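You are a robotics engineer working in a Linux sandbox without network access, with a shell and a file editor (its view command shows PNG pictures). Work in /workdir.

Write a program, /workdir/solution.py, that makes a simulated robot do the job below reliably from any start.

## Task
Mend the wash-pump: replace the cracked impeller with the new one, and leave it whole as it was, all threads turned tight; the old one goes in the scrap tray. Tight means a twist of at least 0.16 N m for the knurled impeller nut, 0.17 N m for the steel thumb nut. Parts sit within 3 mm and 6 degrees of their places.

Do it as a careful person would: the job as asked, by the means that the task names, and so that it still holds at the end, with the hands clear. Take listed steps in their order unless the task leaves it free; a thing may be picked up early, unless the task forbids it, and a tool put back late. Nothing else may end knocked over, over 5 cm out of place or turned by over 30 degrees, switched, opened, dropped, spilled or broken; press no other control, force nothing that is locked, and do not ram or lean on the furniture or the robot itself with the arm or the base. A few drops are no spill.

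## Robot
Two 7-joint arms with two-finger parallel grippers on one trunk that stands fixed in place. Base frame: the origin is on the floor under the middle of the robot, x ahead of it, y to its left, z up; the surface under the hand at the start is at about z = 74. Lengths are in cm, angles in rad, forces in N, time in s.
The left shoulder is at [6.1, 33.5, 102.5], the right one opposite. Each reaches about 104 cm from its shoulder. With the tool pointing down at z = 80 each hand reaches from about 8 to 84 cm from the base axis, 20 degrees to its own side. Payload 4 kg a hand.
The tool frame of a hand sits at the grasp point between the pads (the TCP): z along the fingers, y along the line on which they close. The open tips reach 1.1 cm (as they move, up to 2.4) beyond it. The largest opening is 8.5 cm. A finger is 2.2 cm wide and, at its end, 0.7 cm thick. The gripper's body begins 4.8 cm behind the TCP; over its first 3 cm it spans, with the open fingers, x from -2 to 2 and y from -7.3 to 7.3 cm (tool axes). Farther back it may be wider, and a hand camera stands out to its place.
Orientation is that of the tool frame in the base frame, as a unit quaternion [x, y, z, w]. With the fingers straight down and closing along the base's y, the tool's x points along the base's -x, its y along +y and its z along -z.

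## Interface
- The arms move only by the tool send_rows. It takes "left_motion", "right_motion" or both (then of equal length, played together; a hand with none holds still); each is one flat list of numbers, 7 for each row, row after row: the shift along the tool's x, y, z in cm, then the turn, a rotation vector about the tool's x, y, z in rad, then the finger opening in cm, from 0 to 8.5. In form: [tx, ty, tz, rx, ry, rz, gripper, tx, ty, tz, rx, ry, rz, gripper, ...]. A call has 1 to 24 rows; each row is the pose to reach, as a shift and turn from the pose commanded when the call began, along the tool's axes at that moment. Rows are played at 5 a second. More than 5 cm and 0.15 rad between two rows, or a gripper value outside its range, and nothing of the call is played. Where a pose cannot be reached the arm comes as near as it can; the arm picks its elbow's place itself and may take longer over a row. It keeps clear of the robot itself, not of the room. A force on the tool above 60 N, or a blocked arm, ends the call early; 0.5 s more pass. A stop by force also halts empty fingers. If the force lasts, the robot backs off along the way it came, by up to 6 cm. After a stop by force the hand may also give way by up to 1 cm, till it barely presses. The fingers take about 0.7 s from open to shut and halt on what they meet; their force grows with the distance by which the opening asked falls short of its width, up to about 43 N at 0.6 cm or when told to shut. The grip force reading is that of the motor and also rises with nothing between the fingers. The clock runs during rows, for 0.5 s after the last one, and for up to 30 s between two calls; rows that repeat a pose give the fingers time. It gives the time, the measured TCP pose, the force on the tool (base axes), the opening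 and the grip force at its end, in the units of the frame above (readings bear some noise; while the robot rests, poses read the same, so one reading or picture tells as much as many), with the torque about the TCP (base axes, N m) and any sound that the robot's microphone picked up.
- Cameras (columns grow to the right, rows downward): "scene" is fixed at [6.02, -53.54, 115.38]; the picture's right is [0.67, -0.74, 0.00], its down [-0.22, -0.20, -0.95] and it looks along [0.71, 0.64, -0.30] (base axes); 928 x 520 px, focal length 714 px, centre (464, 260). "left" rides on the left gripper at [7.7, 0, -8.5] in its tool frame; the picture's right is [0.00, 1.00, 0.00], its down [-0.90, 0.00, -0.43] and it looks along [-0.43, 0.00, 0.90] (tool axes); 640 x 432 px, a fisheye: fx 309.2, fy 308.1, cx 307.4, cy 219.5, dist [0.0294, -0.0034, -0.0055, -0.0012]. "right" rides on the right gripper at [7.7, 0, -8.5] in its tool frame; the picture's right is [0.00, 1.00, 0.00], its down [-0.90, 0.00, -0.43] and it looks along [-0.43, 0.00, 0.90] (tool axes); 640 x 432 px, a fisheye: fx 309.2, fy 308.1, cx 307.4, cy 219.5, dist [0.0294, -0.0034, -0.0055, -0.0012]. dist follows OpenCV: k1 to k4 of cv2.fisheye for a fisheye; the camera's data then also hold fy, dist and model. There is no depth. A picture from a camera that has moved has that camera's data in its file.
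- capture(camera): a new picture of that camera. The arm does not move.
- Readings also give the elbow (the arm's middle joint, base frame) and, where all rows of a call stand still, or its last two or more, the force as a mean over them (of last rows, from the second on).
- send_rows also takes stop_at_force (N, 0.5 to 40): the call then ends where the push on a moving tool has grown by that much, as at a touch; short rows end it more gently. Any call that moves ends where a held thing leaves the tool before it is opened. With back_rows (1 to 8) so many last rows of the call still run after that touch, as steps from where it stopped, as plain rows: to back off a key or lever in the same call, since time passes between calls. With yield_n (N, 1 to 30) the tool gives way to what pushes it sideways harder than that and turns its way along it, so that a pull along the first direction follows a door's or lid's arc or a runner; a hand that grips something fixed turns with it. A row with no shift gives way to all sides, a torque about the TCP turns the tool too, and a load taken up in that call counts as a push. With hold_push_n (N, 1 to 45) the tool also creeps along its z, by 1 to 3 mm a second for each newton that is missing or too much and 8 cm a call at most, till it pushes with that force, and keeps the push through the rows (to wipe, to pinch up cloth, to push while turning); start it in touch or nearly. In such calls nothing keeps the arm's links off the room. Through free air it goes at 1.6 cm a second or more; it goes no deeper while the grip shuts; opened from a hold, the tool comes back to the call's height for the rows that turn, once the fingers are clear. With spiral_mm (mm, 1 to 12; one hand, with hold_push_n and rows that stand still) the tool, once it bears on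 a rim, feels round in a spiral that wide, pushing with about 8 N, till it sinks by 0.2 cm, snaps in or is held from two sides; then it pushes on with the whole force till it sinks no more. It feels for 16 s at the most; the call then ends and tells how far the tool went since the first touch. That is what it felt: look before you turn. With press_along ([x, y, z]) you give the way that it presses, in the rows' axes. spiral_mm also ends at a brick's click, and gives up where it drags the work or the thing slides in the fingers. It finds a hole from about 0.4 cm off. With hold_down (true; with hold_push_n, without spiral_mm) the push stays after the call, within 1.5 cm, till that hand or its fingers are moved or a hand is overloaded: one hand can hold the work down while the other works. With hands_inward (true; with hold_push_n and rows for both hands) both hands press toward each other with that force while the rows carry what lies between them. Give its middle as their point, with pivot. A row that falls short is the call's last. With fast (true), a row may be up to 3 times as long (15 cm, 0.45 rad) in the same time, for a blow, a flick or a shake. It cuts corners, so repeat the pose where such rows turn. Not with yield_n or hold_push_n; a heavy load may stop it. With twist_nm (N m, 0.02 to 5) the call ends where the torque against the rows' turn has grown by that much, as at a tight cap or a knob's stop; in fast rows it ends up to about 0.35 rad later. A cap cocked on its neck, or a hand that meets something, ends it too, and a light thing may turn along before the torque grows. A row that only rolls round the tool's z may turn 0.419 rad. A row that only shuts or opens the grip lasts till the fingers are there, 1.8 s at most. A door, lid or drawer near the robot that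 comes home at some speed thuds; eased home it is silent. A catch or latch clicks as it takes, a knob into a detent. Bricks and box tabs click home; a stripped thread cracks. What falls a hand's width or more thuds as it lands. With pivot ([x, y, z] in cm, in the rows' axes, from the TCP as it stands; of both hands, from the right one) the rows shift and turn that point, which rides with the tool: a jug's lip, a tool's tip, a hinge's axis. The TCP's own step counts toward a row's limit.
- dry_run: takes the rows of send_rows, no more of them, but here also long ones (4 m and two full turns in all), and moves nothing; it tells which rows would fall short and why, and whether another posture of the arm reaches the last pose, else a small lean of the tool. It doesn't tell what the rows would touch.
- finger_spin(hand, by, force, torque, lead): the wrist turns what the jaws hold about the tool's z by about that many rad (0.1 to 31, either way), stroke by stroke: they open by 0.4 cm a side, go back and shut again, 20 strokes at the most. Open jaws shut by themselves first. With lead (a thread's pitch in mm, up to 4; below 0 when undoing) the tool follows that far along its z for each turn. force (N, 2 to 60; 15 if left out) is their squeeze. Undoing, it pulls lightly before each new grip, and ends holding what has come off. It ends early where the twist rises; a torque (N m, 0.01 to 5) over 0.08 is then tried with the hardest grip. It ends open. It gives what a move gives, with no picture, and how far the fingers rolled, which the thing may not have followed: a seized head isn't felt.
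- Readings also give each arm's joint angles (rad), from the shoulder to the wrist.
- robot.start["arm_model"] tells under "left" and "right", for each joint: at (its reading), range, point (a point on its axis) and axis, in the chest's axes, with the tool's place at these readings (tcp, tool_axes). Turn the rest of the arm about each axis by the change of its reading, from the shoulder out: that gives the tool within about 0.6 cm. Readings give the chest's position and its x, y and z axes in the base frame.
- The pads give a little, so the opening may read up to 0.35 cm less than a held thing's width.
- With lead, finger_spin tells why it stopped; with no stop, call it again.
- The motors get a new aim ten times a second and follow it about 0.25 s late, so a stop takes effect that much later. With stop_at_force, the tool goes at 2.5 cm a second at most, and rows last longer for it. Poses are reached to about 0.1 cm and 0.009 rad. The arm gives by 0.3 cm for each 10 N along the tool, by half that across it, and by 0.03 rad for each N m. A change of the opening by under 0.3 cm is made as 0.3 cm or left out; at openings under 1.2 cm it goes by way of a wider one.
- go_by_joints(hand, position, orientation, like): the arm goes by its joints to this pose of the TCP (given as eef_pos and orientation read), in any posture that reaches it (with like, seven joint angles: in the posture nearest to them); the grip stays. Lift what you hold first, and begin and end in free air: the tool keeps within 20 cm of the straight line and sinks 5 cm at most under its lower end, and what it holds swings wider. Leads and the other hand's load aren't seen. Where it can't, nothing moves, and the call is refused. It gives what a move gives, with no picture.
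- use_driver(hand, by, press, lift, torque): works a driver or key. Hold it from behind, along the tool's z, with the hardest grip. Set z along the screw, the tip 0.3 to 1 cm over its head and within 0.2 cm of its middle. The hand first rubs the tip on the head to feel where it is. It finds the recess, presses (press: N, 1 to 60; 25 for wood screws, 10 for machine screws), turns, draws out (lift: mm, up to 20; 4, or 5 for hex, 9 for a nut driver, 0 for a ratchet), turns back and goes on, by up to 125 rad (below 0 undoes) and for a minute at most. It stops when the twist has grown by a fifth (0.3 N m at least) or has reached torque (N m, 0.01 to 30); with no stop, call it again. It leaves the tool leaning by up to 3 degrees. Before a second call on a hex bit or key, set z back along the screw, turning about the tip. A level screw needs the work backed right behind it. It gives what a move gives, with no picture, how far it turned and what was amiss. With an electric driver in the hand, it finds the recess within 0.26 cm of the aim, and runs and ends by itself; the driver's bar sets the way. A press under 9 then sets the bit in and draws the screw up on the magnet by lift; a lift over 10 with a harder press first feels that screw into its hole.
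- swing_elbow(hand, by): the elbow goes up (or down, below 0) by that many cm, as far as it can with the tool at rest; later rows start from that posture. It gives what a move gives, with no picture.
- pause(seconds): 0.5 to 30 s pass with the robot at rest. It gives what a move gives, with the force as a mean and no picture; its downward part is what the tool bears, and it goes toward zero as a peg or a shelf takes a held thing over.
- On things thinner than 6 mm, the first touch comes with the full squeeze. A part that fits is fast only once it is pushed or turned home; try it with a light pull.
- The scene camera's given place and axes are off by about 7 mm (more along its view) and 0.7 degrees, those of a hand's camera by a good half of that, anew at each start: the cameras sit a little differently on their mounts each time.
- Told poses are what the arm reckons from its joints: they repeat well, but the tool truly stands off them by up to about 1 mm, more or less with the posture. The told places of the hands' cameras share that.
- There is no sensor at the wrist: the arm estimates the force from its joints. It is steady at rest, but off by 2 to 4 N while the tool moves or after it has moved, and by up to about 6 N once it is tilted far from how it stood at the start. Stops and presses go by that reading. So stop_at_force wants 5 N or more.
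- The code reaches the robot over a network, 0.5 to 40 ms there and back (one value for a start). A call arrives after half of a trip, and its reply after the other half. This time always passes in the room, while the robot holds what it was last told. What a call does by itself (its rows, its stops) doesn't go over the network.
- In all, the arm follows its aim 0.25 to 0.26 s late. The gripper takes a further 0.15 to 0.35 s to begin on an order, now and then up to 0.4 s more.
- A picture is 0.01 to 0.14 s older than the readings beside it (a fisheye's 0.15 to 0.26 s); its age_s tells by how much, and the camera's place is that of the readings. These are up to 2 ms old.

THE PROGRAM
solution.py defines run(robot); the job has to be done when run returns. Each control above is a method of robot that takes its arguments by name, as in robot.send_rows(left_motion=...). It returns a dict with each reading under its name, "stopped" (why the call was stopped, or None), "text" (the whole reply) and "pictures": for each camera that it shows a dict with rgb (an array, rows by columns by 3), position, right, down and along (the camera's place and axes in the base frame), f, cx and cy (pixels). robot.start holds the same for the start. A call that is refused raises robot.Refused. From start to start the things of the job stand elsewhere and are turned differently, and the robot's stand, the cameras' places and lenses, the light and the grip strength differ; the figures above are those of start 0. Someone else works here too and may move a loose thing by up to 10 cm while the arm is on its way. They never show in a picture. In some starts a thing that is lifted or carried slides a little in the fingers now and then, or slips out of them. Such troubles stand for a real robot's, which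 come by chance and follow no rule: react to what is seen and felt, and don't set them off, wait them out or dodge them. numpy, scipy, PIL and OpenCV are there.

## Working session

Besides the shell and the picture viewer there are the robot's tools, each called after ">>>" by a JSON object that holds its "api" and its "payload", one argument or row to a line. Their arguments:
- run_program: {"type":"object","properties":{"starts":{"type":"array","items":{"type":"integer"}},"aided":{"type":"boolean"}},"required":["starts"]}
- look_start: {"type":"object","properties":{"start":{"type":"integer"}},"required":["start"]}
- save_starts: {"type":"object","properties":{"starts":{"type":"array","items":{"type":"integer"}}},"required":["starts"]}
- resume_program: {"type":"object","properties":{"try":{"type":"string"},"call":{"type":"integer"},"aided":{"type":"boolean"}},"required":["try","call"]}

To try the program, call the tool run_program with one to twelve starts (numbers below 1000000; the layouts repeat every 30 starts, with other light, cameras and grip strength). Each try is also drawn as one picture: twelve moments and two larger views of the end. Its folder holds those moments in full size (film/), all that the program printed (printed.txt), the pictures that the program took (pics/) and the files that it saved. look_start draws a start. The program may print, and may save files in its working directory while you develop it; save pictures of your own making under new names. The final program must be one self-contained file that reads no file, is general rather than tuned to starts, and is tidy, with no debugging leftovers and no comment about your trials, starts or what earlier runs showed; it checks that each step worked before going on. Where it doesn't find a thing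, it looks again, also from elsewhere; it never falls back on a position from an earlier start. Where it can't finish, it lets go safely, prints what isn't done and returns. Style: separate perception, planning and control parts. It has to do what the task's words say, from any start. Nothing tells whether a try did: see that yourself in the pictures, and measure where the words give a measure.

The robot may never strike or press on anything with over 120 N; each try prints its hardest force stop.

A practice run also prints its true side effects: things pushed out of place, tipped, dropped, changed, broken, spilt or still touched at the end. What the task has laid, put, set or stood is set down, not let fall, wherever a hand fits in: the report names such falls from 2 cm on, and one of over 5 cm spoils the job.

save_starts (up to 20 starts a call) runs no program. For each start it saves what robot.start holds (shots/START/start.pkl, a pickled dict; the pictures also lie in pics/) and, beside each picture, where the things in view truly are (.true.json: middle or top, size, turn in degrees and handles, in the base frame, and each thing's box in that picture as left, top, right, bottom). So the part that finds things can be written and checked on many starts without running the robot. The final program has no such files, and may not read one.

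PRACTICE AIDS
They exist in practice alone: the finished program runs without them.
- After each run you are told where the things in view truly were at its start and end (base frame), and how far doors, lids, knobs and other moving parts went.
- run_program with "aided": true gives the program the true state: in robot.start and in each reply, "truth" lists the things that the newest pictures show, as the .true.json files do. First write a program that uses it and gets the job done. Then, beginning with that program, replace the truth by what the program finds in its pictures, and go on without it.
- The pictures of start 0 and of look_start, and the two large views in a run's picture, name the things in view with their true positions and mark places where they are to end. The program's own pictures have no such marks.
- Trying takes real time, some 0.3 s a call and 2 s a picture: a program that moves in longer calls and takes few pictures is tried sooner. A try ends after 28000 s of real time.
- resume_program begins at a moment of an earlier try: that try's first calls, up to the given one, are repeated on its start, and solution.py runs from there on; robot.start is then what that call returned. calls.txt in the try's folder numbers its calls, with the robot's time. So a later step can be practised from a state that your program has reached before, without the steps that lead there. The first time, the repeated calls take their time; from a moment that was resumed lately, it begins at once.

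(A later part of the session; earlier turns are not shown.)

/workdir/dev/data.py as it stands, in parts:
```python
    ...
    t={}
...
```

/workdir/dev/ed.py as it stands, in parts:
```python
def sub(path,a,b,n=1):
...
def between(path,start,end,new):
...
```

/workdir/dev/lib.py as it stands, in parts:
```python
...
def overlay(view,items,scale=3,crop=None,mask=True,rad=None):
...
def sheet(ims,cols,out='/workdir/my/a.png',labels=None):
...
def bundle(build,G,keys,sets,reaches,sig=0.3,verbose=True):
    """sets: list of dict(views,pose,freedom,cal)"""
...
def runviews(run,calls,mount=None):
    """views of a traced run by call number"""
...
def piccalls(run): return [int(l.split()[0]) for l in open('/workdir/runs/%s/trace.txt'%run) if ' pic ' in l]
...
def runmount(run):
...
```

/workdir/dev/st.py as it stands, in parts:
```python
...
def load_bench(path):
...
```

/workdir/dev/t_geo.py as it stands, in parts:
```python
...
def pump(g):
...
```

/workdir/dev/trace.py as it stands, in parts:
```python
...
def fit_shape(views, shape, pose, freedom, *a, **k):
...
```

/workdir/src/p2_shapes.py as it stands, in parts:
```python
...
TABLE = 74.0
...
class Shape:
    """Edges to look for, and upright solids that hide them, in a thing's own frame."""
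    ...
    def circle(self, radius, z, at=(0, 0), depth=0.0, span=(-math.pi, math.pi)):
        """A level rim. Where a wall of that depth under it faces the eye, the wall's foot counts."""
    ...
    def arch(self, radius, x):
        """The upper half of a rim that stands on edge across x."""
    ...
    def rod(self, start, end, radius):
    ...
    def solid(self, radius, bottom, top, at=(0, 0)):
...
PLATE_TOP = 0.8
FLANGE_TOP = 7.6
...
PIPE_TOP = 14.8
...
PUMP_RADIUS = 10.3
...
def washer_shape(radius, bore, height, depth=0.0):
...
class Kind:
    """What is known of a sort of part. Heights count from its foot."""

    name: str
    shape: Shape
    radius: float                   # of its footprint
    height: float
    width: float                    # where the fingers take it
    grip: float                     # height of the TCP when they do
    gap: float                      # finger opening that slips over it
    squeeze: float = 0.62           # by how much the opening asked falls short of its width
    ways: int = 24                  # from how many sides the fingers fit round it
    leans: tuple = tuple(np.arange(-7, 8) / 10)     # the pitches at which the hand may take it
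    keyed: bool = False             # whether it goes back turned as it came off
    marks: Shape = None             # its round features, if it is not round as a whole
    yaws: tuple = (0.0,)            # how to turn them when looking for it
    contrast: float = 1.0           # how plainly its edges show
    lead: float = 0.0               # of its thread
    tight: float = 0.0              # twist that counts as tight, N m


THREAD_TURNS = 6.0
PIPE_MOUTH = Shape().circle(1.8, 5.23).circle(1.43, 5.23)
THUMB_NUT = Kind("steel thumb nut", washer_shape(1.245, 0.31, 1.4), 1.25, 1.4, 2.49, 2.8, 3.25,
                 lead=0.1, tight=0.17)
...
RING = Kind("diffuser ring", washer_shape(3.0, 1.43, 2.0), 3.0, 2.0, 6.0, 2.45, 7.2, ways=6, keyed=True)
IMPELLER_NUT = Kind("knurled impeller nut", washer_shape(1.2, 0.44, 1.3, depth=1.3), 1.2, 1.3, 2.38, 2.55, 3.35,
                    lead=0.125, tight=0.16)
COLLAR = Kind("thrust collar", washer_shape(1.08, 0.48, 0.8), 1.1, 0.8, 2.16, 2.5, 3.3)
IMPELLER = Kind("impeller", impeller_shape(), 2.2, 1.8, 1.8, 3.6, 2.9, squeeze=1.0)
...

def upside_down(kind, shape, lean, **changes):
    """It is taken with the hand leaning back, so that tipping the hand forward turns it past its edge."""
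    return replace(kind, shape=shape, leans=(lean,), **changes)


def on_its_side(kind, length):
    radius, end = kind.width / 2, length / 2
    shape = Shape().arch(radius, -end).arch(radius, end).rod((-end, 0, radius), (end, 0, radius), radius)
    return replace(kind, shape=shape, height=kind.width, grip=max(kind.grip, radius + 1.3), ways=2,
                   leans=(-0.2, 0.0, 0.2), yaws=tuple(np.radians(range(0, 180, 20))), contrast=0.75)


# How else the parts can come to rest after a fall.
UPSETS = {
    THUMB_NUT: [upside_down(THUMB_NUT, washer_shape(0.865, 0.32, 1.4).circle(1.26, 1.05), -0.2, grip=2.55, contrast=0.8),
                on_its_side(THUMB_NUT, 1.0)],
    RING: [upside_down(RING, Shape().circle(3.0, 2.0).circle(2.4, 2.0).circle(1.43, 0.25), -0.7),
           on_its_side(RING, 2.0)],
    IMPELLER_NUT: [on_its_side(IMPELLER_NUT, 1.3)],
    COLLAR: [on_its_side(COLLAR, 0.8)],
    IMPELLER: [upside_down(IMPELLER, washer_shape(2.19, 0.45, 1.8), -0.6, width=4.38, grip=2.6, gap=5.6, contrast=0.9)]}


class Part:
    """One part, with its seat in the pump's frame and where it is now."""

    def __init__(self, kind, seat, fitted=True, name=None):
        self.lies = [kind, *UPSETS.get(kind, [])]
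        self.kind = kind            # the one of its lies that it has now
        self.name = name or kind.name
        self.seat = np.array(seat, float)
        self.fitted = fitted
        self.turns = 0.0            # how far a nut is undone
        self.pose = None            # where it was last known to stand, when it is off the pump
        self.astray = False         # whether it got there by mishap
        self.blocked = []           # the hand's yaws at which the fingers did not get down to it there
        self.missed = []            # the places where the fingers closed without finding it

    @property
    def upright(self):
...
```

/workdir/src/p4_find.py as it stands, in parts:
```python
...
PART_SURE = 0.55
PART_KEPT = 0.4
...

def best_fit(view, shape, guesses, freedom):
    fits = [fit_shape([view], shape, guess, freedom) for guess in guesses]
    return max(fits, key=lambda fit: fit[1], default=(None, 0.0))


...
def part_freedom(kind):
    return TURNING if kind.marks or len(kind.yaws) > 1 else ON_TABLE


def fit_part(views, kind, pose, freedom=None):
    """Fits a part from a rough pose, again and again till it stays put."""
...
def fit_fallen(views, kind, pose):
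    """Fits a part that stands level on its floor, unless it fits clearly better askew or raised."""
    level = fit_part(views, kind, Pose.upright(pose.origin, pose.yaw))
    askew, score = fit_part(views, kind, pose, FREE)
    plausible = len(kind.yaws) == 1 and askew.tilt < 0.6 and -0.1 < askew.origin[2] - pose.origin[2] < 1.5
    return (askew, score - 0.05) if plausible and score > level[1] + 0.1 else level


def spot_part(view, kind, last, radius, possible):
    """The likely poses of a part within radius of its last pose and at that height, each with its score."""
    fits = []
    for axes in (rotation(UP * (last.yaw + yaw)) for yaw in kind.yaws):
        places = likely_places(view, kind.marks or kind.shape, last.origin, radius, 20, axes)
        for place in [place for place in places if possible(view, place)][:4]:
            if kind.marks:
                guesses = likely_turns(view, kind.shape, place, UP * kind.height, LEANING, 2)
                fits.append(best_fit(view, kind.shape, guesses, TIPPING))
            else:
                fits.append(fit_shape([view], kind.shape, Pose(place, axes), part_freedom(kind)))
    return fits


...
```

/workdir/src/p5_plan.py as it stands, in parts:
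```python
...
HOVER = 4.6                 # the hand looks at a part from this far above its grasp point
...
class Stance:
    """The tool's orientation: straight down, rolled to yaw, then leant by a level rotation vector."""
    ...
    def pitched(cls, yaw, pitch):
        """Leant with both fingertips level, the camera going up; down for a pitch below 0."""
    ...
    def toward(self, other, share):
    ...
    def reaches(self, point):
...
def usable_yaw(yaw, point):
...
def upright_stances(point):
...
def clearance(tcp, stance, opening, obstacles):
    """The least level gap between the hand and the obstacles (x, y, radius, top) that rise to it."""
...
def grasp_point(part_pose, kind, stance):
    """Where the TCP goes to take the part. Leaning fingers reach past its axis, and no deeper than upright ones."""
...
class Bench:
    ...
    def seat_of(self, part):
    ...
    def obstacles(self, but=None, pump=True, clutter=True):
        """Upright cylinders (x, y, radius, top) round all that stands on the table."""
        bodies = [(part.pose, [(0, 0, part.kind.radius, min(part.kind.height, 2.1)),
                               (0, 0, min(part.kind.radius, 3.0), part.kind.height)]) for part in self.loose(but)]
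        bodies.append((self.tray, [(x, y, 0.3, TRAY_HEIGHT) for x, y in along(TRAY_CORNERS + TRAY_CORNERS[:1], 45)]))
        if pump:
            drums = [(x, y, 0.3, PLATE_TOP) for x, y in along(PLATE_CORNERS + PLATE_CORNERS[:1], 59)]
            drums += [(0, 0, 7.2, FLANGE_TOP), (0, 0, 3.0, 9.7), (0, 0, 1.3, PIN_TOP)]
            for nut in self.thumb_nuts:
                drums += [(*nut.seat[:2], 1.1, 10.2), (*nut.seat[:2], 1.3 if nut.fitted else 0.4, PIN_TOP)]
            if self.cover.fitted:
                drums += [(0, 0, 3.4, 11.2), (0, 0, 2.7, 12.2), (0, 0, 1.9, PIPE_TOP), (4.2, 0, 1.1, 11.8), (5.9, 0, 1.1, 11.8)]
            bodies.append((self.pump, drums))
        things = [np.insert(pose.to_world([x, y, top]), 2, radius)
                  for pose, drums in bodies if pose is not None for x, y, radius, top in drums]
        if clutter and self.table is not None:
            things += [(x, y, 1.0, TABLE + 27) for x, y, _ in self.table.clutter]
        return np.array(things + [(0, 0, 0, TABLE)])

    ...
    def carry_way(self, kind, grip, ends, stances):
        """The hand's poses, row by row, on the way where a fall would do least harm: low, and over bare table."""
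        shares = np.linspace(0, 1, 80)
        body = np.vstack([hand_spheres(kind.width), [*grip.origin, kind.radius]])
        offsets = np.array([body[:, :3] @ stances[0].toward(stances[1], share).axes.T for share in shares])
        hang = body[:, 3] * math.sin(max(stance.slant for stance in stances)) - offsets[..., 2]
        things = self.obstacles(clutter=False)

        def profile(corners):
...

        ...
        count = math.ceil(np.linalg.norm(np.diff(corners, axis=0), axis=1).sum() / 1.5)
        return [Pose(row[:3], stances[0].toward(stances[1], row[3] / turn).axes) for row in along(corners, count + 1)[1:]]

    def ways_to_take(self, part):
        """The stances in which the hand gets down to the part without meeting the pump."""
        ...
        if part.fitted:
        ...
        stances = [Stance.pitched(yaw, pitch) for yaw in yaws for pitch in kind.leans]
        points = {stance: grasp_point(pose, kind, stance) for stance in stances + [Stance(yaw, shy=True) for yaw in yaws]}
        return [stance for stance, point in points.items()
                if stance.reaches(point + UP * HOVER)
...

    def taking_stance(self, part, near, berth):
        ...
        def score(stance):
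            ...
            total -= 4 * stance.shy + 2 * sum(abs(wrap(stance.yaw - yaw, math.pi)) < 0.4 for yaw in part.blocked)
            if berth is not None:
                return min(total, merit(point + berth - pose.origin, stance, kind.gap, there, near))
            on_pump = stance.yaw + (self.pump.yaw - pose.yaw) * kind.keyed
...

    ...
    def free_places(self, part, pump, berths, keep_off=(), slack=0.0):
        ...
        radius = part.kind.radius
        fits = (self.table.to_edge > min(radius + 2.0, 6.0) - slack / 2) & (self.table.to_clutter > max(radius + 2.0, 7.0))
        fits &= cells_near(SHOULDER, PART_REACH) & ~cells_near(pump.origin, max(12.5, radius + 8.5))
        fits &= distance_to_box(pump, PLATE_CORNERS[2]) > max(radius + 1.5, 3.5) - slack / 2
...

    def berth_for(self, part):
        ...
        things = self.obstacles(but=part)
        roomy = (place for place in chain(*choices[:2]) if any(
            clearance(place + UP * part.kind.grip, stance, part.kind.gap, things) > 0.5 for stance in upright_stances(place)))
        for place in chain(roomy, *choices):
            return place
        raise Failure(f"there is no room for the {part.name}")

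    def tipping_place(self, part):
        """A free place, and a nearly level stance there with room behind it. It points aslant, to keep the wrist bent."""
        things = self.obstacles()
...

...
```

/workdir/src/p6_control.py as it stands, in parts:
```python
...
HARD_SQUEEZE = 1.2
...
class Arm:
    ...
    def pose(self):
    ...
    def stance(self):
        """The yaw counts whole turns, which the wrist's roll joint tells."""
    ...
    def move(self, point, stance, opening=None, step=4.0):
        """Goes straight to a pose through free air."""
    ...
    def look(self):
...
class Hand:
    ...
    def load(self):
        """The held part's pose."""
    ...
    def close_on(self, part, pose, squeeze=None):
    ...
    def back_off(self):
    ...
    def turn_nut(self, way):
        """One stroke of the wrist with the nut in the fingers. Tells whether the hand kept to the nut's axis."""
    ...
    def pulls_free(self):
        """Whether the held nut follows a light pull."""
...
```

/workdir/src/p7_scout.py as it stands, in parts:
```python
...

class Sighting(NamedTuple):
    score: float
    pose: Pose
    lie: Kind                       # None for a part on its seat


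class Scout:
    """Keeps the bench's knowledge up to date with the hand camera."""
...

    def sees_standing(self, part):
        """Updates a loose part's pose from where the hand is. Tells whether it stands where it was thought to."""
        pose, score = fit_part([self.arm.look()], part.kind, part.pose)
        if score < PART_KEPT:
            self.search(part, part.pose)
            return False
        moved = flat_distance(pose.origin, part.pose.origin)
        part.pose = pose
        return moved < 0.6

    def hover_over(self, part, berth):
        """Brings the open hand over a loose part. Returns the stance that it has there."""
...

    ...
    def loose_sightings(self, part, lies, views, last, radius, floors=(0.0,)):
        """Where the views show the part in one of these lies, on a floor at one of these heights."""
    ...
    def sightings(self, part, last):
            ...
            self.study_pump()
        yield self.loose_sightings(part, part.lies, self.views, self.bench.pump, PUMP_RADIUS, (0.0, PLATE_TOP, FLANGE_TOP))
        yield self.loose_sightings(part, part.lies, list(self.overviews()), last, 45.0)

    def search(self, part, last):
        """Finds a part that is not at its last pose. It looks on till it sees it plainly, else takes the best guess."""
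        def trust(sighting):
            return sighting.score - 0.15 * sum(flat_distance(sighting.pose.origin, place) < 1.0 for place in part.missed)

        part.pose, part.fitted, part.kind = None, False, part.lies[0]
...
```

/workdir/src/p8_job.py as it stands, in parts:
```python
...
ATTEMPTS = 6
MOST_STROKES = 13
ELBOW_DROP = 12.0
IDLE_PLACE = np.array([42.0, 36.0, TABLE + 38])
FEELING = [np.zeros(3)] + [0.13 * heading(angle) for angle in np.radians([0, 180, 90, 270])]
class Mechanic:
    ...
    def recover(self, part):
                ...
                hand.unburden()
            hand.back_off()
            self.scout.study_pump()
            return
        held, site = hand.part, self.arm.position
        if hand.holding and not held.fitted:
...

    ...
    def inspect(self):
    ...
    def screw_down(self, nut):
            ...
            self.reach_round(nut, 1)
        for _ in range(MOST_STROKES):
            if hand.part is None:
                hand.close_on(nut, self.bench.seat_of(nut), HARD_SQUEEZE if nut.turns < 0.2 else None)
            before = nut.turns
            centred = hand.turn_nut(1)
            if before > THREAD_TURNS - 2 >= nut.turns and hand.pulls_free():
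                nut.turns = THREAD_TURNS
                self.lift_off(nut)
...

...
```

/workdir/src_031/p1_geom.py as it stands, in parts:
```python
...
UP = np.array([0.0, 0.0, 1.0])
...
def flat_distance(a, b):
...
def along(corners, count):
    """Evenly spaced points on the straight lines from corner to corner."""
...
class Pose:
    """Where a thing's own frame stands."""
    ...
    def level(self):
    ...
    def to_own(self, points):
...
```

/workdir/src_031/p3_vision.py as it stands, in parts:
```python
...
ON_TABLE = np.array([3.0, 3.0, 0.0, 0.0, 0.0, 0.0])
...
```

```bash
cd /workdir; cat > dev/t_kn2.py <<'E'
exec(open('/workdir/dev/lib.py').read()); exec(open('/workdir/dev/st.py').read())
b=load_bench('/workdir/runs/034_start4/state_11.pkl'); c=b.collar
print(b.pump.to_own(c.pose.origin), b.pump.origin, c.pose.origin)
for s in b.ways_to_take(c): print('%.2f %.2f %s'%(s.yaw,s.slant,s.shy),end='; ')
print()
things=b.obstacles(but=c,clutter=False); pump=np.vstack([things[things[:,3]>TABLE+6.5],things[-1]])
for yaw in [usable_yaw(2*math.pi*w/12,c.pose.origin) for w in range(12)]:
    print('%.2f'%yaw,' '.join('%5.1f%s'%(clearance(grasp_point(c.pose,c.kind,s),s,c.kind.gap,pump),' ' if s.reaches(grasp_point(c.pose,c.kind,s)+UP*HOVER) else 'x') for s in [Stance.pitched(yaw,p) for p in (-.7,-.4,-.2,0,.2,.4,.7)]))
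run='034_start21'; m=runmount(run); pcs=piccalls(run); sets=[]; up=[]
for run in ('034_start21','034_start2','034_start24','034_start26'):
  m=runmount(run); pcs=piccalls(run)
  for l in open('/workdir/runs/%s/trace.txt'%run):
    if 'sees_standing knurled' in l and 'true' in l:
        c=int(l.split()[0]); c=max(p for p in pcs if p<=c); v=runviews(run,[c],m)[0]
        p=np.array([float(x) for x in l.split('P[')[1].split(']')[0].split()])
        (sets if l.strip().endswith('/180') else up).append(dict(views=[v],pose=Pose.upright(p),freedom=ON_TABLE,cal=0))
def build(G): return washer_shape(G['r'],0.44,1.3).circle(G['R'],G['z'],depth=G['z'])
G=dict(r=0.85,R=1.2,z=0.95); bundle(build,G,['r','R','z'],sets,(6,4,3,2,2))
for S in sets+up: print(['%.2f'%fit_shape(S['views'],sh,S['pose'],ON_TABLE)[1] for sh in (IMPELLER_NUT.shape,build(G))])
sheet([overlay(S['views'][0],[(build(G),S['pose'])],scale=4,rad=35) for S in sets],4)
E
python3 dev/t_kn2.py
```

```text
[ 7.61075417 -2.54451477  0.        ] [ 67.02860221 -19.15638188  74.        ] [ 62.01184498 -12.89297376  74.        ]
-0.94 0.00 True; 
0.00  -2.4   -2.2   -2.9   -3.9   -4.9   -5.8   -7.2x
0.52  -3.8   -4.8   -5.5   -6.0   -6.3   -6.2   -5.6x
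-5.24  -6.7   -6.6   -6.0   -5.3   -4.5   -3.6   -2.6x
-4.71  -8.4   -4.7   -5.0   -3.4   -1.8   -1.9   -2.2 
-4.19 -10.1   -8.4   -9.1   -5.3   -4.3   -2.7   -1.2 
-3.67  -8.5x  -7.0   -7.4   -3.6   -3.3   -2.3   -1.7 
-3.14  -7.2x  -5.8   -4.9   -3.9   -3.6   -3.5   -2.4 
-2.62  -5.6x  -6.2   -6.3   -6.0   -5.5   -4.8   -3.8 
-2.09  -2.6x  -3.6   -4.5   -5.3   -6.0   -6.6   -6.7 
-1.57  -2.2   -1.9   -1.8   -2.7   -3.7   -4.7   -8.4 
-1.05  -1.2   -0.9   -0.7   -1.4   -2.5   -3.7  -10.1 
-0.52  -1.7   -1.4   -1.1   -1.7   -2.8   -3.9   -8.5x
{'r': 0.901, 'R': 1.233, 'z': 0.72}
['0.62', '0.74']
['0.55', '0.70']
['0.46', '0.60']
['0.60', '0.75']
['0.65', '0.38']
['0.63', '0.39']
['0.54', '0.42']
['0.57', '0.41']
['0.58', '0.39']
['0.49', '0.39']
['0.59', '0.41']
```

View /workdir/my/a.png

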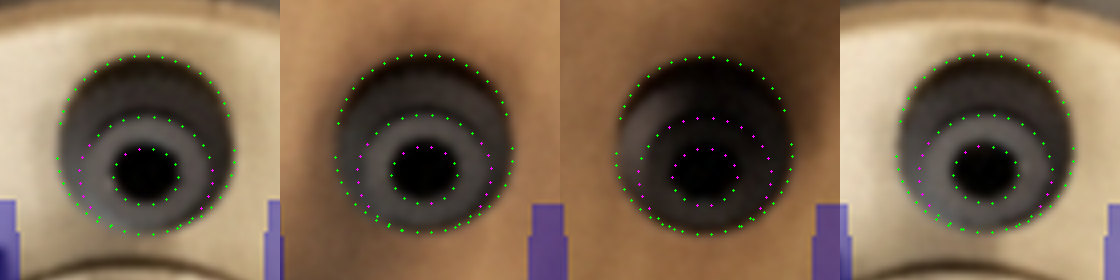

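```bash
cd /workdir; cat > dev/t_kn3.py <<'E'
exec(open('/workdir/dev/lib.py').read())
import collections
KN=upside_down(IMPELLER_NUT,Shape().circle(0.8,1.3,depth=0.3).circle(0.44,1.3).circle(1.22,0.75,depth=0.75).solid(0.8,0,1.3),-0.2)
KN2=upside_down(IMPELLER_NUT,washer_shape(0.88,0.44,1.3).circle(1.23,0.72,depth=0.72),-0.2)
K={'thumb':(THUMB_NUT,[UPSETS[THUMB_NUT][0]]),'knurled':(IMPELLER_NUT,[KN,KN2]),'diffuser':(RING,[UPSETS[RING][0]]),'new':(IMPELLER,[UPSETS[IMPELLER][0]])}
R=collections.defaultdict(list)
for d in sorted(glob.glob('/workdir/runs/027_*')+glob.glob('/workdir/runs/034_*')+glob.glob('/workdir/runs/031_*')):
    run=os.path.basename(d); m=runmount(run); pcs=piccalls(run)
    for l in open(d+'/trace.txt'):
        w=l.split()
        if len(w)>3 and w[2]=='sees_standing' and w[3] in K and '-> True' in l:
            if 'true' in l:
                tilt=int(w[-1].split('/')[1]); state='up' if tilt<10 else 'down' if tilt>170 else None
            else: state='up' if run.startswith('027') and ('lie' not in l or 'lie 0' in l) else None
            if not state: continue
            c=max(p for p in pcs if p<=int(w[0])); v=runviews(run,[c],m)[0]
            p=Pose.upright(np.array([float(x) for x in l.split('P[')[1].split(']')[0].split()]))
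            k,others=K[w[3]]
            R[w[3],state].append([fit_part([v],x,p)[1] for x in [k]+others])
for key,a in sorted(R.items()):
    a=np.array(a); print(key,len(a),'up score',np.percentile(a[:,0],[0,50]).round(2),'down-up',[np.percentile(a[:,j]-a[:,0],[0,10,50,90,100]).round(2).tolist() for j in range(1,a.shape[1])])
E
time python3 dev/t_kn3.py
```

```text
('diffuser', 'down') 5 up score [0.52 0.56] down-up [[0.08, 0.09, 0.2, 0.21, 0.21]]
('diffuser', 'up') 44 up score [0.56 0.79] down-up [[-0.34, -0.33, -0.24, -0.17, -0.09]]
('knurled', 'down') 4 up score [0.46 0.58] down-up [[0.1, 0.1, 0.12, 0.13, 0.13], [0.13, 0.13, 0.14, 0.15, 0.16]]
('knurled', 'up') 45 up score [0.49 0.6 ] down-up [[-0.34, -0.32, -0.25, -0.15, -0.06], [-0.33, -0.29, -0.21, -0.12, -0.02]]
('new', 'down') 3 up score [0.16 0.2 ] down-up [[0.36, 0.37, 0.37, 0.38, 0.39]]
('new', 'up') 25 up score [0.58 0.69] down-up [[-0.5, -0.44, -0.37, -0.3, -0.28]]
('thumb', 'up') 166 up score [0.47 0.81] down-up [[-0.37, -0.3, -0.25, -0.18, -0.1]]
real	0m9.940s
user	0m9.719s
sys	0m0.333s
```

```bash
cd /workdir; ls runs/029_start38 runs/030_start8 | head -40; cat runs/030_start8/printed.txt | cut -c1-200; grep -v "  fit\|  pic" runs/030_start8/trace.txt | cut -c1-210 | head -50; ls -t dev | head -40 | tr '\n' ' '; ls runs | grep -E "start(8|38|68|98)$"
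```

```text
runs/029_start38:
pics

runs/030_start8:
calls.txt
film
film.png
pics
printed.txt
rows.txt
solution.py
state_01.pkl
trace.txt
The pump is mended.
  21    0.0 == STEP 1 make room for the work (39 s)
  25   52.6 look [58.0, -42.04, 99.93] [2.0, 0.6, 2.0] 8.53 [('wash pu', [67.1, -29.1, 80.8], -88.0, 7), ('new imp', [63.4, -35.8, 76.1], -55.0, 93)]
  29   57.4 near [60.23, -41.63, 81.09] [3.0, -2.4, -0.5] 6.04 [('wash pu', [67.1, -29.1, 80.8], -88.0, 7), ('new imp', [63.4, -35.8, 76.1], -55.0, 93)]
  31   62.2 at [62.82, -36.82, 78.53] [3.1, 0.4, 0.4] 6.04 [('wash pu', [67.1, -29.1, 80.8], -88.0, 7), ('new imp', [63.4, -35.8, 76.1], -55.0, 93)]
  34   64.6 shut [62.57, -37.47, 78.89] [-5.8, -9.8, 7.1] 2.91 [('wash pu', [67.5, -29.4, 80.8], -89.0, 5), ('new imp', [63.4, -35.7, 76.0], -56.0, 95)]
  35   66.1 pull [62.31, -38.49, 78.94] [-1.9, -6.5, 3.0] 0.0 [('wash pu', [67.6, -29.0, 80.8], -92.0, 6), ('new imp', [63.2, -35.0, 76.0], -59.0, 95)]
  36   67.0 pull [62.11, -38.39, 78.85] [-0.3, -1.7, 0.6] 0.0 [('wash pu', [67.4, -28.8, 80.8], -92.0, 5), ('new imp', [63.0, -34.9, 76.1], -59.0, 94)]
  37   67.9 pull [61.96, -38.75, 78.94] [1.1, 0.0, 0.4] 0.0 [('wash pu', [66.9, -28.4, 80.8], -93.0, 7), ('new imp', [62.9, -34.7, 76.1], -60.0, 93)]
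  38   68.9 pull [61.68, -39.26, 78.94] [3.0, -0.2, -0.5] 0.0 [('wash pu', [66.9, -28.4, 80.8], -93.0, 7), ('new imp', [62.7, -34.6, 76.1], -61.0, 93)]
  39   69.8 pull [61.48, -39.66, 78.89] [2.5, 0.2, -1.3] 0.0 [('wash pu', [66.8, -28.3, 80.8], -94.0, 7), ('new imp', [62.7, -34.5, 76.1], -61.0, 93)]
  40   70.8 pull [61.25, -40.07, 78.91] [2.4, 1.6, -1.1] 0.0 [('wash pu', [66.8, -28.3, 80.8], -94.0, 7), ('new imp', [62.6, -34.5, 76.1], -61.0, 93)]
  41   71.7 pull [61.06, -40.56, 78.89] [1.8, 0.3, -0.3] 0.0 [('wash pu', [66.8, -28.3, 80.8], -94.0, 7), ('new imp', [62.6, -34.5, 76.1], -61.0, 93)]
  42   72.6 pull [60.79, -41.06, 78.89] [0.2, -0.9, 0.0] 0.0 [('wash pu', [66.8, -28.3, 80.8], -94.0, 7), ('new imp', [62.6, -34.5, 76.1], -61.0, 93)]
  43   73.6 pull [60.53, -41.45, 78.87] [0.1, 0.6, 0.6] 0.0 [('wash pu', [66.8, -28.3, 80.8], -94.0, 7), ('new imp', [62.6, -34.5, 76.1], -61.0, 93)]
  44   74.5 pull [60.26, -41.84, 78.88] [2.2, -0.4, 1.5] 0.0 [('wash pu', [66.8, -28.3, 80.8], -94.0, 7), ('new imp', [62.6, -34.5, 76.1], -61.0, 93)]
  50   79.3 end [58.09, -45.84, 80.9] [3.5, 0.4, -0.6] 6.01 [('wash pu', [66.8, -28.3, 80.8], -94.0, 7), ('new imp', [62.6, -34.5, 76.1], -61.0, 93)]
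  52   85.3 == END (109 s)
t_kn3.py t_kn2.py t_kn.py slips.py t_cover.py t_ring.py t_search.py trace.py t_hand.py q_hand.py t_drops.py q_slip.py q_pull.py t_8.py t_berth.py t_cramp.py q_watch.py build.sh conf.json q_drop.py t_side2.py t_side.py lib.py t_inv2.py t_inv.py q_flip.py t_st.py maxf.py t_way.py t_lay.py st.py t_cam.py q_twist.py t_seat.py t_torque.py q_lift.py t_cal2.py t_cal.py ed.py t_plan.py 006_start8
010_start8
017_start8
019_start38
029_start38
030_start8
```

```bash
cd /workdir; cat dev/q_pull.py; cat dev/t_8.py | head -30; ls runs/030_start8/pics runs/029_start38/pics; grep -v "  fit\|  pic" runs/017_start8/trace.txt | cut -c1-200 | head -40;  grep -v "  fit\|  pic" runs/019_start38/trace.txt | cut -c1-200 | head -30
```

```text
def _tr(name): return next(t for t in _S['truth'] if t.get('name') == name)
def _show(tag, m):
    r = m.arm.reading
    log(tag, r['right_eef_pos'], r['right_wrist_force'], r['right_opening'], [(t['name'][:7], t['centre'], t.get('yaw'), t.get('tilt')) for t in _S['truth'] if t.get('name') in ('new impeller', 'wash pump motor')])
def _probe(m, part):
    arm, hand = m.arm, m.hand
    m.scout.look_from(np.array([58, -42, 100.]), 1.0); _show('look', m)
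    c = np.array(_tr('new impeller')['centre']); u = heading(bearing(c - np.array(_tr('wash pump motor')['centre'])))
    st = Stance.pitched(usable_yaw(bearing(u), c), 1.15)
    p = at_height(c + u * 1.2, 78.6)
    hand.travel(at_height(p + u * 7, 92), Stance(st.yaw), 6.0)
    arm.move(p - st.axes[:, 2] * 6, st); arm.look(); _show('near', m)
    c = np.array(_tr('new impeller')['centre']); p = at_height(c + u * 1.2, 78.6)
    arm.settle(p - st.axes[:, 2] * 5, st)
    arm.shift(p - arm.position, step=0.3, touch=10.0); _show('at', m); arm.look()
    arm.grip(0.0); _show('shut', m)
    for k in range(10):
        arm.shift(u * 0.5, step=0.25, touch=25.0); _show('pull', m)
    arm.look()
    arm.grip(6.0); arm.shift(-st.axes[:, 2] * 5); arm.look(); _show('end', m)
    arm.move(arm.position + UP * 10, Stance(arm.stance.yaw))
Mechanic.make_room = _probe
exec(open('/workdir/dev/lib.py').read()); exec(open('/workdir/dev/st.py').read())
run='017_start8'; m=runmount(run); cs=piccalls(run); print(cs)
L=[l for l in open('/workdir/runs/%s/trace.txt'%run) if ' study_pump' in l]
import re
ims=[]
for l in (L[0],L[1]):
    c=int(l.split()[0]); g=re.search(r'P\[(.*?)\] (.*?)/',l); P=Pose.upright([float(x) for x in g.group(1).split()],math.radians(float(g.group(2))))
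    for v in runviews(run,[k for k in cs if k<=c][-4:],m): ims.append(crop(v,v.project(P.to_world([4,6,1.5])),55,3))
sheet(ims,4)
runs/029_start38/pics:
000_left.json
000_left.png
000_right.json
000_right.png
000_scene.json
000_scene.png

runs/030_start8/pics:
027_right.json
027_right.png
032_right.json
032_right.png
037_right.json
037_right.png
042_right.json
042_right.png
057_right.json
057_right.png
062_right.json
062_right.png
   0    0.0 == STEP 0 look over the table (0 s)
   3   21.7 unwind [46.00 -32.00 112.00] 2.600 -> None [14.71, -34.4, 143.6] [-0.093, 0.213, -0.145, 1.382, 0.03, 1.548, 2.777]
  21   46.0   calibrate P[67.03 -29.91 74.93] -177.6/6.8 0.754
  21   46.0 study_pump  -> None P[67.03 -29.91 74.93] -177.6/6.8 true [67.1, -29.1, 80.8] -88/7 mount [0.296 -0.244 -0.675 0.001 0.008 -0.003]
  21   46.0 seek_tray  -> None P[70.18 -3.20 74.00] 141.4/0.0
  21   46.0 == STEP 1 make room for the work (53 s)
  21   46.0 find_on_table new impeller  P[67.03 -29.91 74.93] -177.6/6.8 34.000 -> False None true [63.4, -35.8, 76.1] -55/93
  21   46.0 pump_stance [65.20 -20.40 74.00] -> S(-3.08 0.54) 
  24   54.1 track_pump  -> True P[66.93 -29.96 74.93] -177.7/6.8 true [67.1, -29.1, 80.8] -88/7
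  25   58.4 swing_elbow -12.000 -> None [34.49, -53.1, 125.99] [-0.583, 0.993, -1.412, 1.534, 1.292, 1.194, -0.887]
  29   64.5 close_on pump P[66.87 -28.20 74.83] -177.7/0.0 -> None p[66.39, -28.28, 90.0] F[2.5, -1.2, 2.0] op 3.72 38.8 true [67.1, -29.1, 80.8] -88/6
  31   68.4 heave 76.800 -> None p[66.34, -28.27, 92.63] F[0.5, -0.3, -23.8] op 3.6 38.8 true [67.0, -28.2, 83.1] -85/1
  33   73.0 unburden  -> None p[64.77, -20.44, 90.35] F[2.2, 0.6, -5.1] op 3.6 39.0 true [64.8, -20.7, 80.8] -84/6
  35   77.0 back_off  -> None p[64.73, -20.58, 94.0] F[1.9, -0.5, 0.7] op 5.39 0.0 true [64.5, -20.9, 80.8] -86/7
  37   80.7 swing_elbow 36.000 -> None [28.21, -33.0, 138.2] [0.026, 0.56, -0.344, 1.58, 0.45, 0.674, -0.532]
  49   97.2   calibrate P[65.20 -20.40 74.00] -177.6/0.0 0.000
  49   97.2   calibrate P[63.08 -20.69 74.96] 179.8/6.3 0.128
  49   97.2   calibrate P[62.96 -20.55 74.87] 177.1/6.0 0.180
  49   97.2   calibrate P[62.97 -20.55 74.87] 177.0/5.9 0.180
  49   97.2   calibrate P[62.86 -20.53 74.92] 176.7/6.4 0.184
  67  133.8   calibrate P[61.69 -19.03 74.94] 166.0/6.4 0.000
  67  133.8   calibrate P[61.43 -18.14 74.85] 159.6/5.6 0.153
  67  133.8   calibrate P[61.29 -17.98 74.96] 158.3/6.1 0.197
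  67  133.8   calibrate P[61.27 -17.96 74.96] 158.3/6.2 0.201
  67  133.8   calibrate P[60.97 -17.62 75.04] 158.1/7.5 0.169
  86  174.8   calibrate P[60.25 -15.41 74.96] 140.3/6.6 0.737
  86  174.8 study_pump  -> None P[60.25 -15.41 74.96] 140.3/6.6 true [60.9, -15.7, 80.8] -129/7 mount [0.381 -0.194 -0.694 0.003 0.004 0.007]
  86  174.8 carry_pump pump [65.20 -20.40 74.00] -> None 
  86  174.8 find_on_table new impeller  P[60.25 -15.41 74.96] 140.3/6.6 34.000 -> False None true [53.7, -17.6, 76.0] -100/96
  86  174.8 pump_stance [66.80 -22.80 74.00] -> S(-2.97 0.57) 
  89  182.2 track_pump  -> True P[60.11 -15.42 74.96] 140.4/6.6 true [60.9, -15.7, 80.8] -129/7
  90  185.1 swing_elbow -12.000 -> None [37.02, -46.79, 127.41] [-0.386, 0.953, -1.424, 1.634, 1.306, 1.21, -1.068]
  93  190.3 close_on pump P[61.63 -16.19 74.86] 140.4/0.0 -> None p[61.01, -16.18, 89.92] F[0.6, -0.3, 1.2] op 3.69 38.8 true [60.9, -15.6, 80.8] -129/7
  95  194.7 heave 77.800 -> None p[61.08, -16.2, 93.54] F[1.6, -0.1, -25.0] op 3.56 39.1 true [61.8, -16.0, 84.1] -132/0
  98  201.7 unburden  -> None p[66.35, -22.78, 90.21] F[1.7, -0.3, -1.9] op 3.56 38.3 true [66.4, -22.7, 80.8] -121/5
 100  206.0 back_off  -> None p[66.34, -22.83, 93.59] F[2.4, -1.1, 1.9] op 5.42 0.0 true [65.7, -22.2, 80.8] -122/7
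 102  209.8 swing_elbow 36.000 -> None [29.4, -37.3, 137.19] [-0.157, 0.607, -0.443, 1.532, 0.279, 0.668, 0.019]
 114  226.9   calibrate P[66.80 -22.80 74.00] 151.8/0.0 0.000
 114  226.9   calibrate P[65.22 -22.90 74.92] 148.1/6.8 0.730
 114  226.9 study_pump  -> None P[65.22 -22.90 74.92] 148.1/6.8 true [65.7, -22.2, 80.8] -122/7 mount [0.334 -0.228 -0.678 0.002 0.006 0.001]grep: runs/019_start38/trace.txt: No such file or directory
```

>>> {"api": "look_start", "payload": {
  "start": 8
}}

```text
t: 0.0
left_eef_pos: [37.56, -2.45, 103.75]
left_orientation: [-0.001, 1.0, 0.0, 0.0]
left_wrist_force: [-0.2, -0.1, -0.1]
left_moment: [0.03, -0.05, 0.01]
left_opening: 8.53
left_grip_force: 0.1
left_joint angles: [0.904, 0.407, 0.098, 1.37, -0.038, 1.367, 2.334]
left_elbow: [16.81, 20.2, 141.1]
right_eef_pos: [49.24, -51.21, 105.57]
right_orientation: [0.0, 1.0, 0.0, 0.0]
right_wrist_force: [-0.1, 0.2, 0.3]
right_moment: [-0.02, 0.0, 0.04]
right_opening: 8.53
right_grip_force: 0.0
right_joint angles: [0.093, 0.447, 0.789, 1.363, -0.314, 1.457, -2.461]
right_elbow: [24.6, -32.0, 140.22]
chest position: [-0.01, 0.01, 102.47]
chest axes: [[1.0, 0.0, 0.0], [0.0, 1.0, 0.0], [0.0, 0.0, 1.0]]
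pictures: runs/035_start8/pics/000_scene.png, runs/035_start8/pics/000_right.png, runs/035_start8/pics/000_left.png
```

```bash
cd /workdir; python3 - <<'E'
exec(open('/workdir/dev/lib.py').read())
ims=[]
for p in sorted(glob.glob('/workdir/runs/030_start8/pics/*_right.png'))[:6]: ims.append(np.array(Image.open(p).convert('RGB')))
sheet(ims,3)
E
ls shots/8 shots/38 2>/dev/null | head; python3 - <<'E'
import json,glob
for s in (8,38,68,98):
  for f in glob.glob('/workdir/shots/%d/**/*scene*.true.json'%s,recursive=True):
    for t in json.load(open(f)):
        if isinstance(t,dict) and t.get('name') in('new impeller','wash pump motor'): print(s,{k:v for k,v in t.items() if k!='box'})
E
```

```text
shots/38:
pics
start.pkl

shots/8:
pics
start.pkl
```

View /workdir/my/a.png

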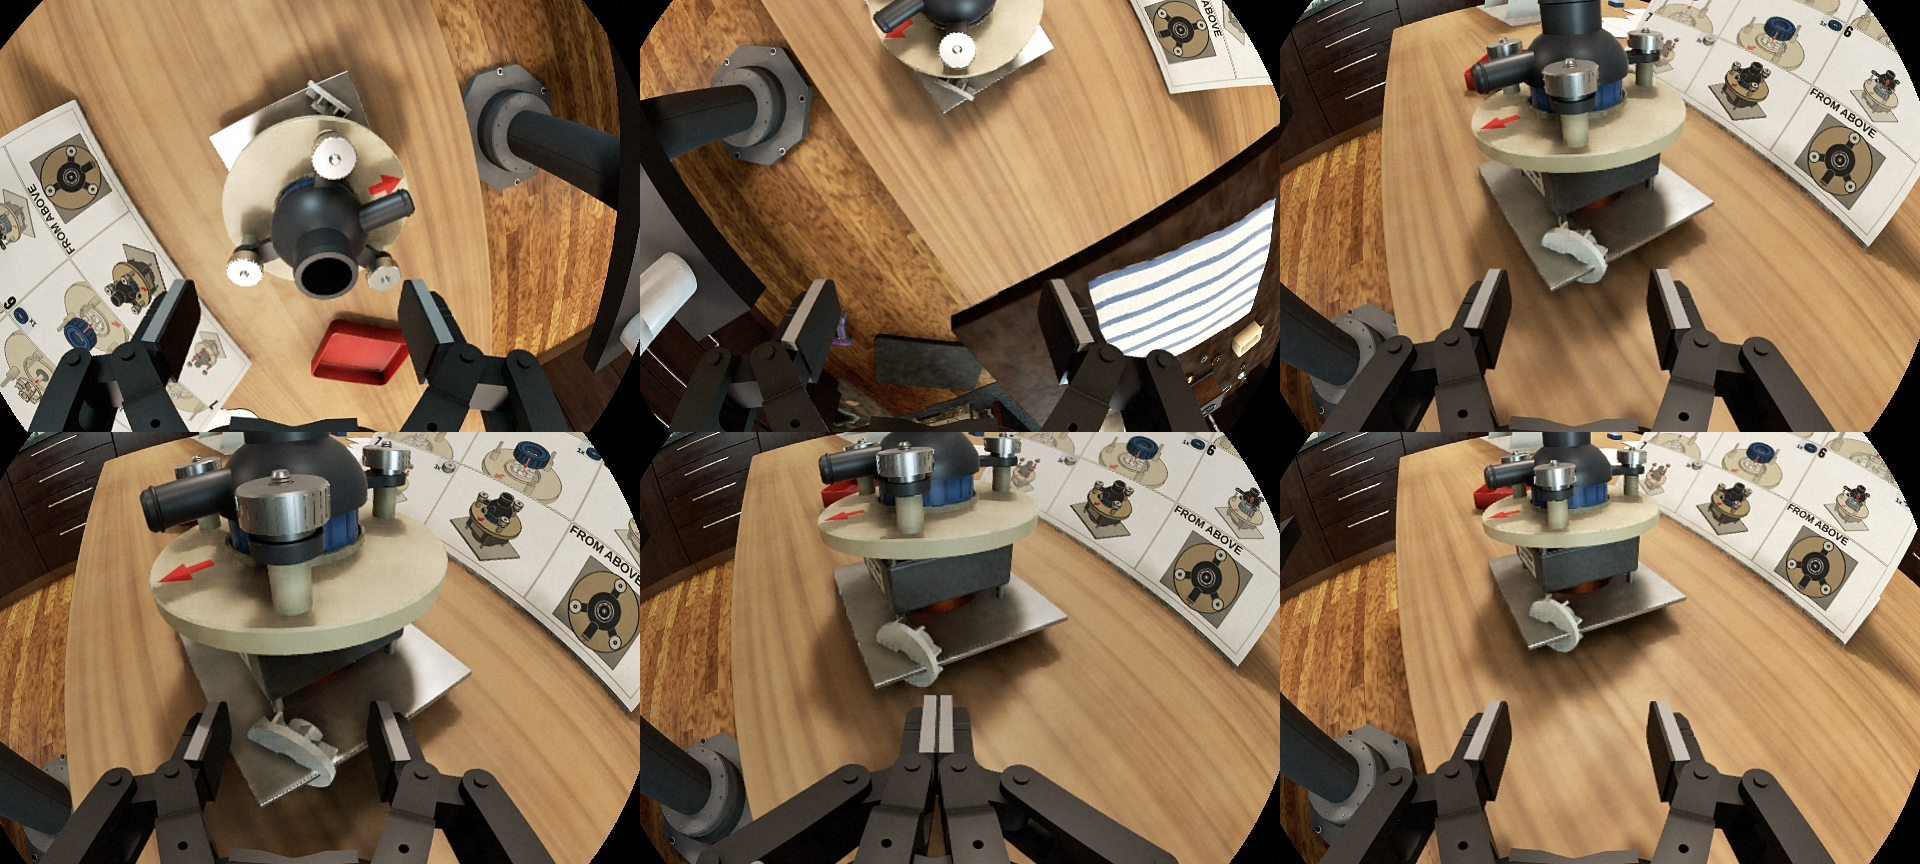

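```bash
cd /workdir; rm -rf src_034; cp -r src src_034; cat dev/ed.py; python3 - <<'E'
exec(open('/workdir/dev/ed.py').read())
import inspect
print(inspect.signature(sub))
E
awk 'length>120{print FILENAME":"FNR": "length}' src/p*.py | tr '\n' ' '; echo; awk 'length>116' src/p*.py | wc -l
```

```text
def sub(path,a,b,n=1):
    path='/workdir/src/'+path if '/' not in path else path
    s=open(path).read(); assert s.count(a)==n,(path,a,s.count(a)); open(path,'w').write(s.replace(a,b))
def between(path,start,end,new):
    path='/workdir/src/'+path if '/' not in path else path
    s=open(path).read(); i=s.index(start); j=len(s) if end is None else s.index(end,i); open(path,'w').write(s[:i]+new+s[j:])
(path, a, b, n=1)
src/p2_shapes.py:207: 121 src/p5_plan.py:173: 128 src/p5_plan.py:234: 122 src/p5_plan.py:245: 122 src/p5_plan.py:316: 123 src/p5_plan.py:336: 126 src/p5_plan.py:342: 122 src/p7_scout.py:198: 123 src/p7_scout.py:204: 121 
25
```

```bash
cd /workdir; python3 - <<'E'
exec(open('/workdir/dev/ed.py').read())
between('p2_shapes.py','def upside_down(','class Part:','''def upside_down(kind, shape, lean, **changes):
    """It is taken with the hand leaning back, so that tipping the hand forward turns it past its edge."""
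    return replace(kind, shape=shape, leans=(lean,), **changes)


def on_its_side(kind, length):
    radius, end = kind.width / 2, length / 2
    shape = Shape().arch(radius, -end).arch(radius, end).rod((-end, 0, radius), (end, 0, radius), radius)
    return replace(kind, shape=shape, height=kind.width, grip=max(kind.grip, radius + 1.3), ways=2,
                   leans=(-0.2, 0.0, 0.2), yaws=tuple(np.radians(range(0, 180, 20))), contrast=0.75)


# How else the parts can come to rest after a fall.
UPSETS = {
    THUMB_NUT: [
        upside_down(THUMB_NUT, washer_shape(0.865, 0.32, 1.4).circle(1.26, 1.05), -0.2, grip=2.55, contrast=0.8),
        on_its_side(THUMB_NUT, 1.0)],
    RING: [
        upside_down(RING, Shape().circle(3.0, 2.0).circle(2.4, 2.0).circle(1.43, 0.25), -0.7),
        on_its_side(RING, 2.0)],
    IMPELLER_NUT: [
        upside_down(IMPELLER_NUT, washer_shape(0.8, 0.44, 1.3, depth=0.3).circle(1.22, 0.75, depth=0.75), -0.2),
        on_its_side(IMPELLER_NUT, 1.3)],
    COLLAR: [
        on_its_side(COLLAR, 0.8)],
    IMPELLER: [
        upside_down(IMPELLER, washer_shape(2.19, 0.45, 1.8), -0.6, width=4.38, grip=2.6, gap=5.6, contrast=0.9)]}


''')
sub('p2_shapes.py','''    tight: float = 0.0              # twist that counts as tight, N m
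''','''    tight: float = 0.0              # twist that counts as tight, N m

    @property
    def on_edge(self):
        return len(self.yaws) > 1
''')
sub('p2_shapes.py','''        self.missed = []            # the places where the fingers closed without finding it
''','''        self.missed = []            # the places where the fingers closed without finding it
        self.tipped = None          # the hand's yaw when it last tipped the part over
''')
sub('p4_find.py','kind.marks or len(kind.yaws) > 1','kind.marks or kind.on_edge')
sub('p4_find.py','plausible = len(kind.yaws) == 1 and','plausible = not kind.on_edge and')
sub('p4_find.py','''def spot_part(''','''def fit_either_way_up(view, part):
    """Fits a loose part in its present lie, or the other way up if that is clearly better. Returns the lie too."""
    pose, score = fit_part([view], part.kind, part.pose)
    for lie in part.lies:
        if not (lie is part.kind or lie.on_edge or part.kind.on_edge):
            flipped, flipped_score = fit_part([view], lie, part.pose)
            if flipped_score > max(score + 0.05, PART_SURE):
                return Sighting(flipped_score, flipped, lie)
    return Sighting(score, pose, part.kind)


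def spot_part(''')
sub('p4_find.py','''def best_fit(''','''class Sighting(NamedTuple):
    score: float
    pose: Pose
    lie: Kind                       # None for a part on its seat


def best_fit(''')
sub('p4_find.py','is clearly better. Returns the lie too.','is clearly better.')
sub('p7_scout.py','''class Sighting(NamedTuple):
    score: float
    pose: Pose
    lie: Kind                       # None for a part on its seat


''','')
between('p7_scout.py','    def sees_standing(','    def hover_over(','''    def sees_standing(self, part):
        """Updates a loose part's pose from where the hand is. Tells whether it stands as it was thought to."""
        score, pose, lie = fit_either_way_up(self.arm.look(), part)
        if score < PART_KEPT:
            self.search(part, part.pose)
            return False
        unchanged = lie is part.kind and flat_distance(pose.origin, part.pose.origin) < 0.6
        part.pose, part.kind = pose, lie
        return unchanged

''')
sub('p5_plan.py','''            if berth is not None:
                return min(total,''','''            if kind.on_edge and part.tipped is not None:
                return total + 3 * math.cos(stance.yaw - part.tipped)
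            if berth is not None:
                return min(total,''')
sub('p8_job.py','''        hand.back_off()
        arm.move(arm.position, Stance(arm.stance.yaw))
''','''        hand.back_off()
        part.tipped = level.yaw
        arm.move(arm.position, Stance(arm.stance.yaw))
''')
sub('p8_job.py','''        for _ in range(MOST_STROKES):
            if hand.part is None:
                hand.close_on(nut, self.bench.seat_of(nut), HARD_SQUEEZE if nut.turns < 0.2 else None)
            before = nut.turns
            centred = hand.turn_nut(1)
            if before > THREAD_TURNS - 2 >= nut.turns and hand.pulls_free():
''','''        for stroke in range(1, MOST_STROKES + 1):
            if hand.part is None:
                hand.close_on(nut, self.bench.seat_of(nut), HARD_SQUEEZE if nut.turns < 0.2 else None)
            centred = hand.turn_nut(1)
            if stroke == TRIAL_STROKE and hand.pulls_free():
''')
sub('p8_job.py','''MOST_STROKES = 13
''','''MOST_STROKES = 13
PULL_STROKE = 3             # after this stroke a light pull tells whether a nut has taken its thread
''')
sub('p8_job.py','TRIAL_STROKE','PULL_STROKE')
# long lines
sub('p5_plan.py','''                drums += [(0, 0, 3.4, 11.2), (0, 0, 2.7, 12.2), (0, 0, 1.9, PIPE_TOP), (4.2, 0, 1.1, 11.8), (5.9, 0, 1.1, 11.8)]
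''','''                drums += [(0, 0, 3.4, 11.2), (0, 0, 2.7, 12.2), (0, 0, 1.9, PIPE_TOP)]
                drums += [(4.2, 0, 1.1, 11.8), (5.9, 0, 1.1, 11.8)]
''')
sub('p5_plan.py','''        return [Pose(row[:3], stances[0].toward(stances[1], row[3] / turn).axes) for row in along(corners, count + 1)[1:]]
''','''        return [Pose(row[:3], stance_at(row[3] / turn).axes) for row in along(corners, count + 1)[1:]]
''')
sub('p5_plan.py','''        shares = np.linspace(0, 1, 80)
''','''        shares, stance_at = np.linspace(0, 1, 80), partial(Stance.toward, *stances)
''')
sub('p5_plan.py','stances[0].toward(stances[1], share)','stance_at(share)',2)
sub('p5_plan.py','''        points = {stance: grasp_point(pose, kind, stance) for stance in stances + [Stance(yaw, shy=True) for yaw in yaws]}
''','''        stances += [Stance(yaw, shy=True) for yaw in yaws]
        points = {stance: grasp_point(pose, kind, stance) for stance in stances}
''')
sub('p5_plan.py','''        fits = (self.table.to_edge > min(radius + 2.0, 6.0) - slack / 2) & (self.table.to_clutter > max(radius + 2.0, 7.0))
''','''        fits = self.table.to_edge > min(radius + 2.0, 6.0) - slack / 2
        fits &= self.table.to_clutter > max(radius + 2.0, 7.0)
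''')
sub('p5_plan.py','''        roomy = (place for place in chain(*choices[:2]) if any(
            clearance(place + UP * part.kind.grip, stance, part.kind.gap, things) > 0.5 for stance in upright_stances(place)))
        for place in chain(roomy, *choices):
''','''
        def roomy(place):
            tcp = place + UP * part.kind.grip
            return any(clearance(tcp, stance, part.kind.gap, things) > 0.5 for stance in upright_stances(place))

        for place in chain(filter(roomy, chain(*choices[:2])), *choices):
''')
sub('p5_plan.py','''"""A free place, and a nearly level stance there with room behind it. It points aslant, to keep the wrist bent."""''','''"""A free place, and a nearly level stance with room behind it. It points aslant, to keep the wrist bent."""''')
sub('p7_scout.py','''        yield self.loose_sightings(part, part.lies, self.views, self.bench.pump, PUMP_RADIUS, (0.0, PLATE_TOP, FLANGE_TOP))
''','''        floors = (0.0, PLATE_TOP, FLANGE_TOP)
        yield self.loose_sightings(part, part.lies, self.views, self.bench.pump, PUMP_RADIUS, floors)
''')
sub('p7_scout.py','''            return sighting.score - 0.15 * sum(flat_distance(sighting.pose.origin, place) < 1.0 for place in part.missed)
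''','''            misses = sum(flat_distance(sighting.pose.origin, place) < 1.0 for place in part.missed)
            return sighting.score - 0.15 * misses
''')
E
awk 'length>120{print FILENAME":"FNR": "length}' src/p*.py; dev/build.sh; grep -n "def taking_stance" -A24 src/p5_plan.py
```

```text
2067 solution.py
252:    def taking_stance(self, part, near, berth):
253-        """How to take the part so that the hand need not turn on its way: upright, unless it cannot get there so."""
254-        kind, pose = part.kind, self.seat_of(part) if part.fitted else part.pose
255-        here, there = self.obstacles(but=part, pump=not part.fitted), self.obstacles(but=part)
256-        here = np.vstack([here[here[:, 3] > pose.origin[2] + 0.1], here[-1]])
257-
258-        def score(stance):
259-            point = grasp_point(pose, kind, stance)
260-            total = merit(point, stance, kind.gap, here, near) - (2.4 + 2 * stance.slant) * (stance.slant > 0)
261-            total -= 4 * stance.shy + 2 * sum(abs(wrap(stance.yaw - yaw, math.pi)) < 0.4 for yaw in part.blocked)
262-            if kind.on_edge and part.tipped is not None:
263-                return total + 3 * math.cos(stance.yaw - part.tipped)
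264-            if berth is not None:
265-                return min(total, merit(point + berth - pose.origin, stance, kind.gap, there, near))
266-            on_pump = stance.yaw + (self.pump.yaw - pose.yaw) * kind.keyed
267-            return total - 5 * max(abs(wrap(on_pump - middle_yaw(self.pump.origin))) - 2.5, 0)
268-
269-        stances = self.ways_to_take(part)
270-        if not stances:
271-            raise Failure(f"the {part.name} lies where the hand cannot get at it")
272-        return max(stances, key=score)
273-
274-    def strays(self):
275-        """The parts that have gone astray and that the hand can get at now."""
276-        return (part for part in self.kept if part.astray and len(part.blocked) < 2 and self.ways_to_take(part))
```

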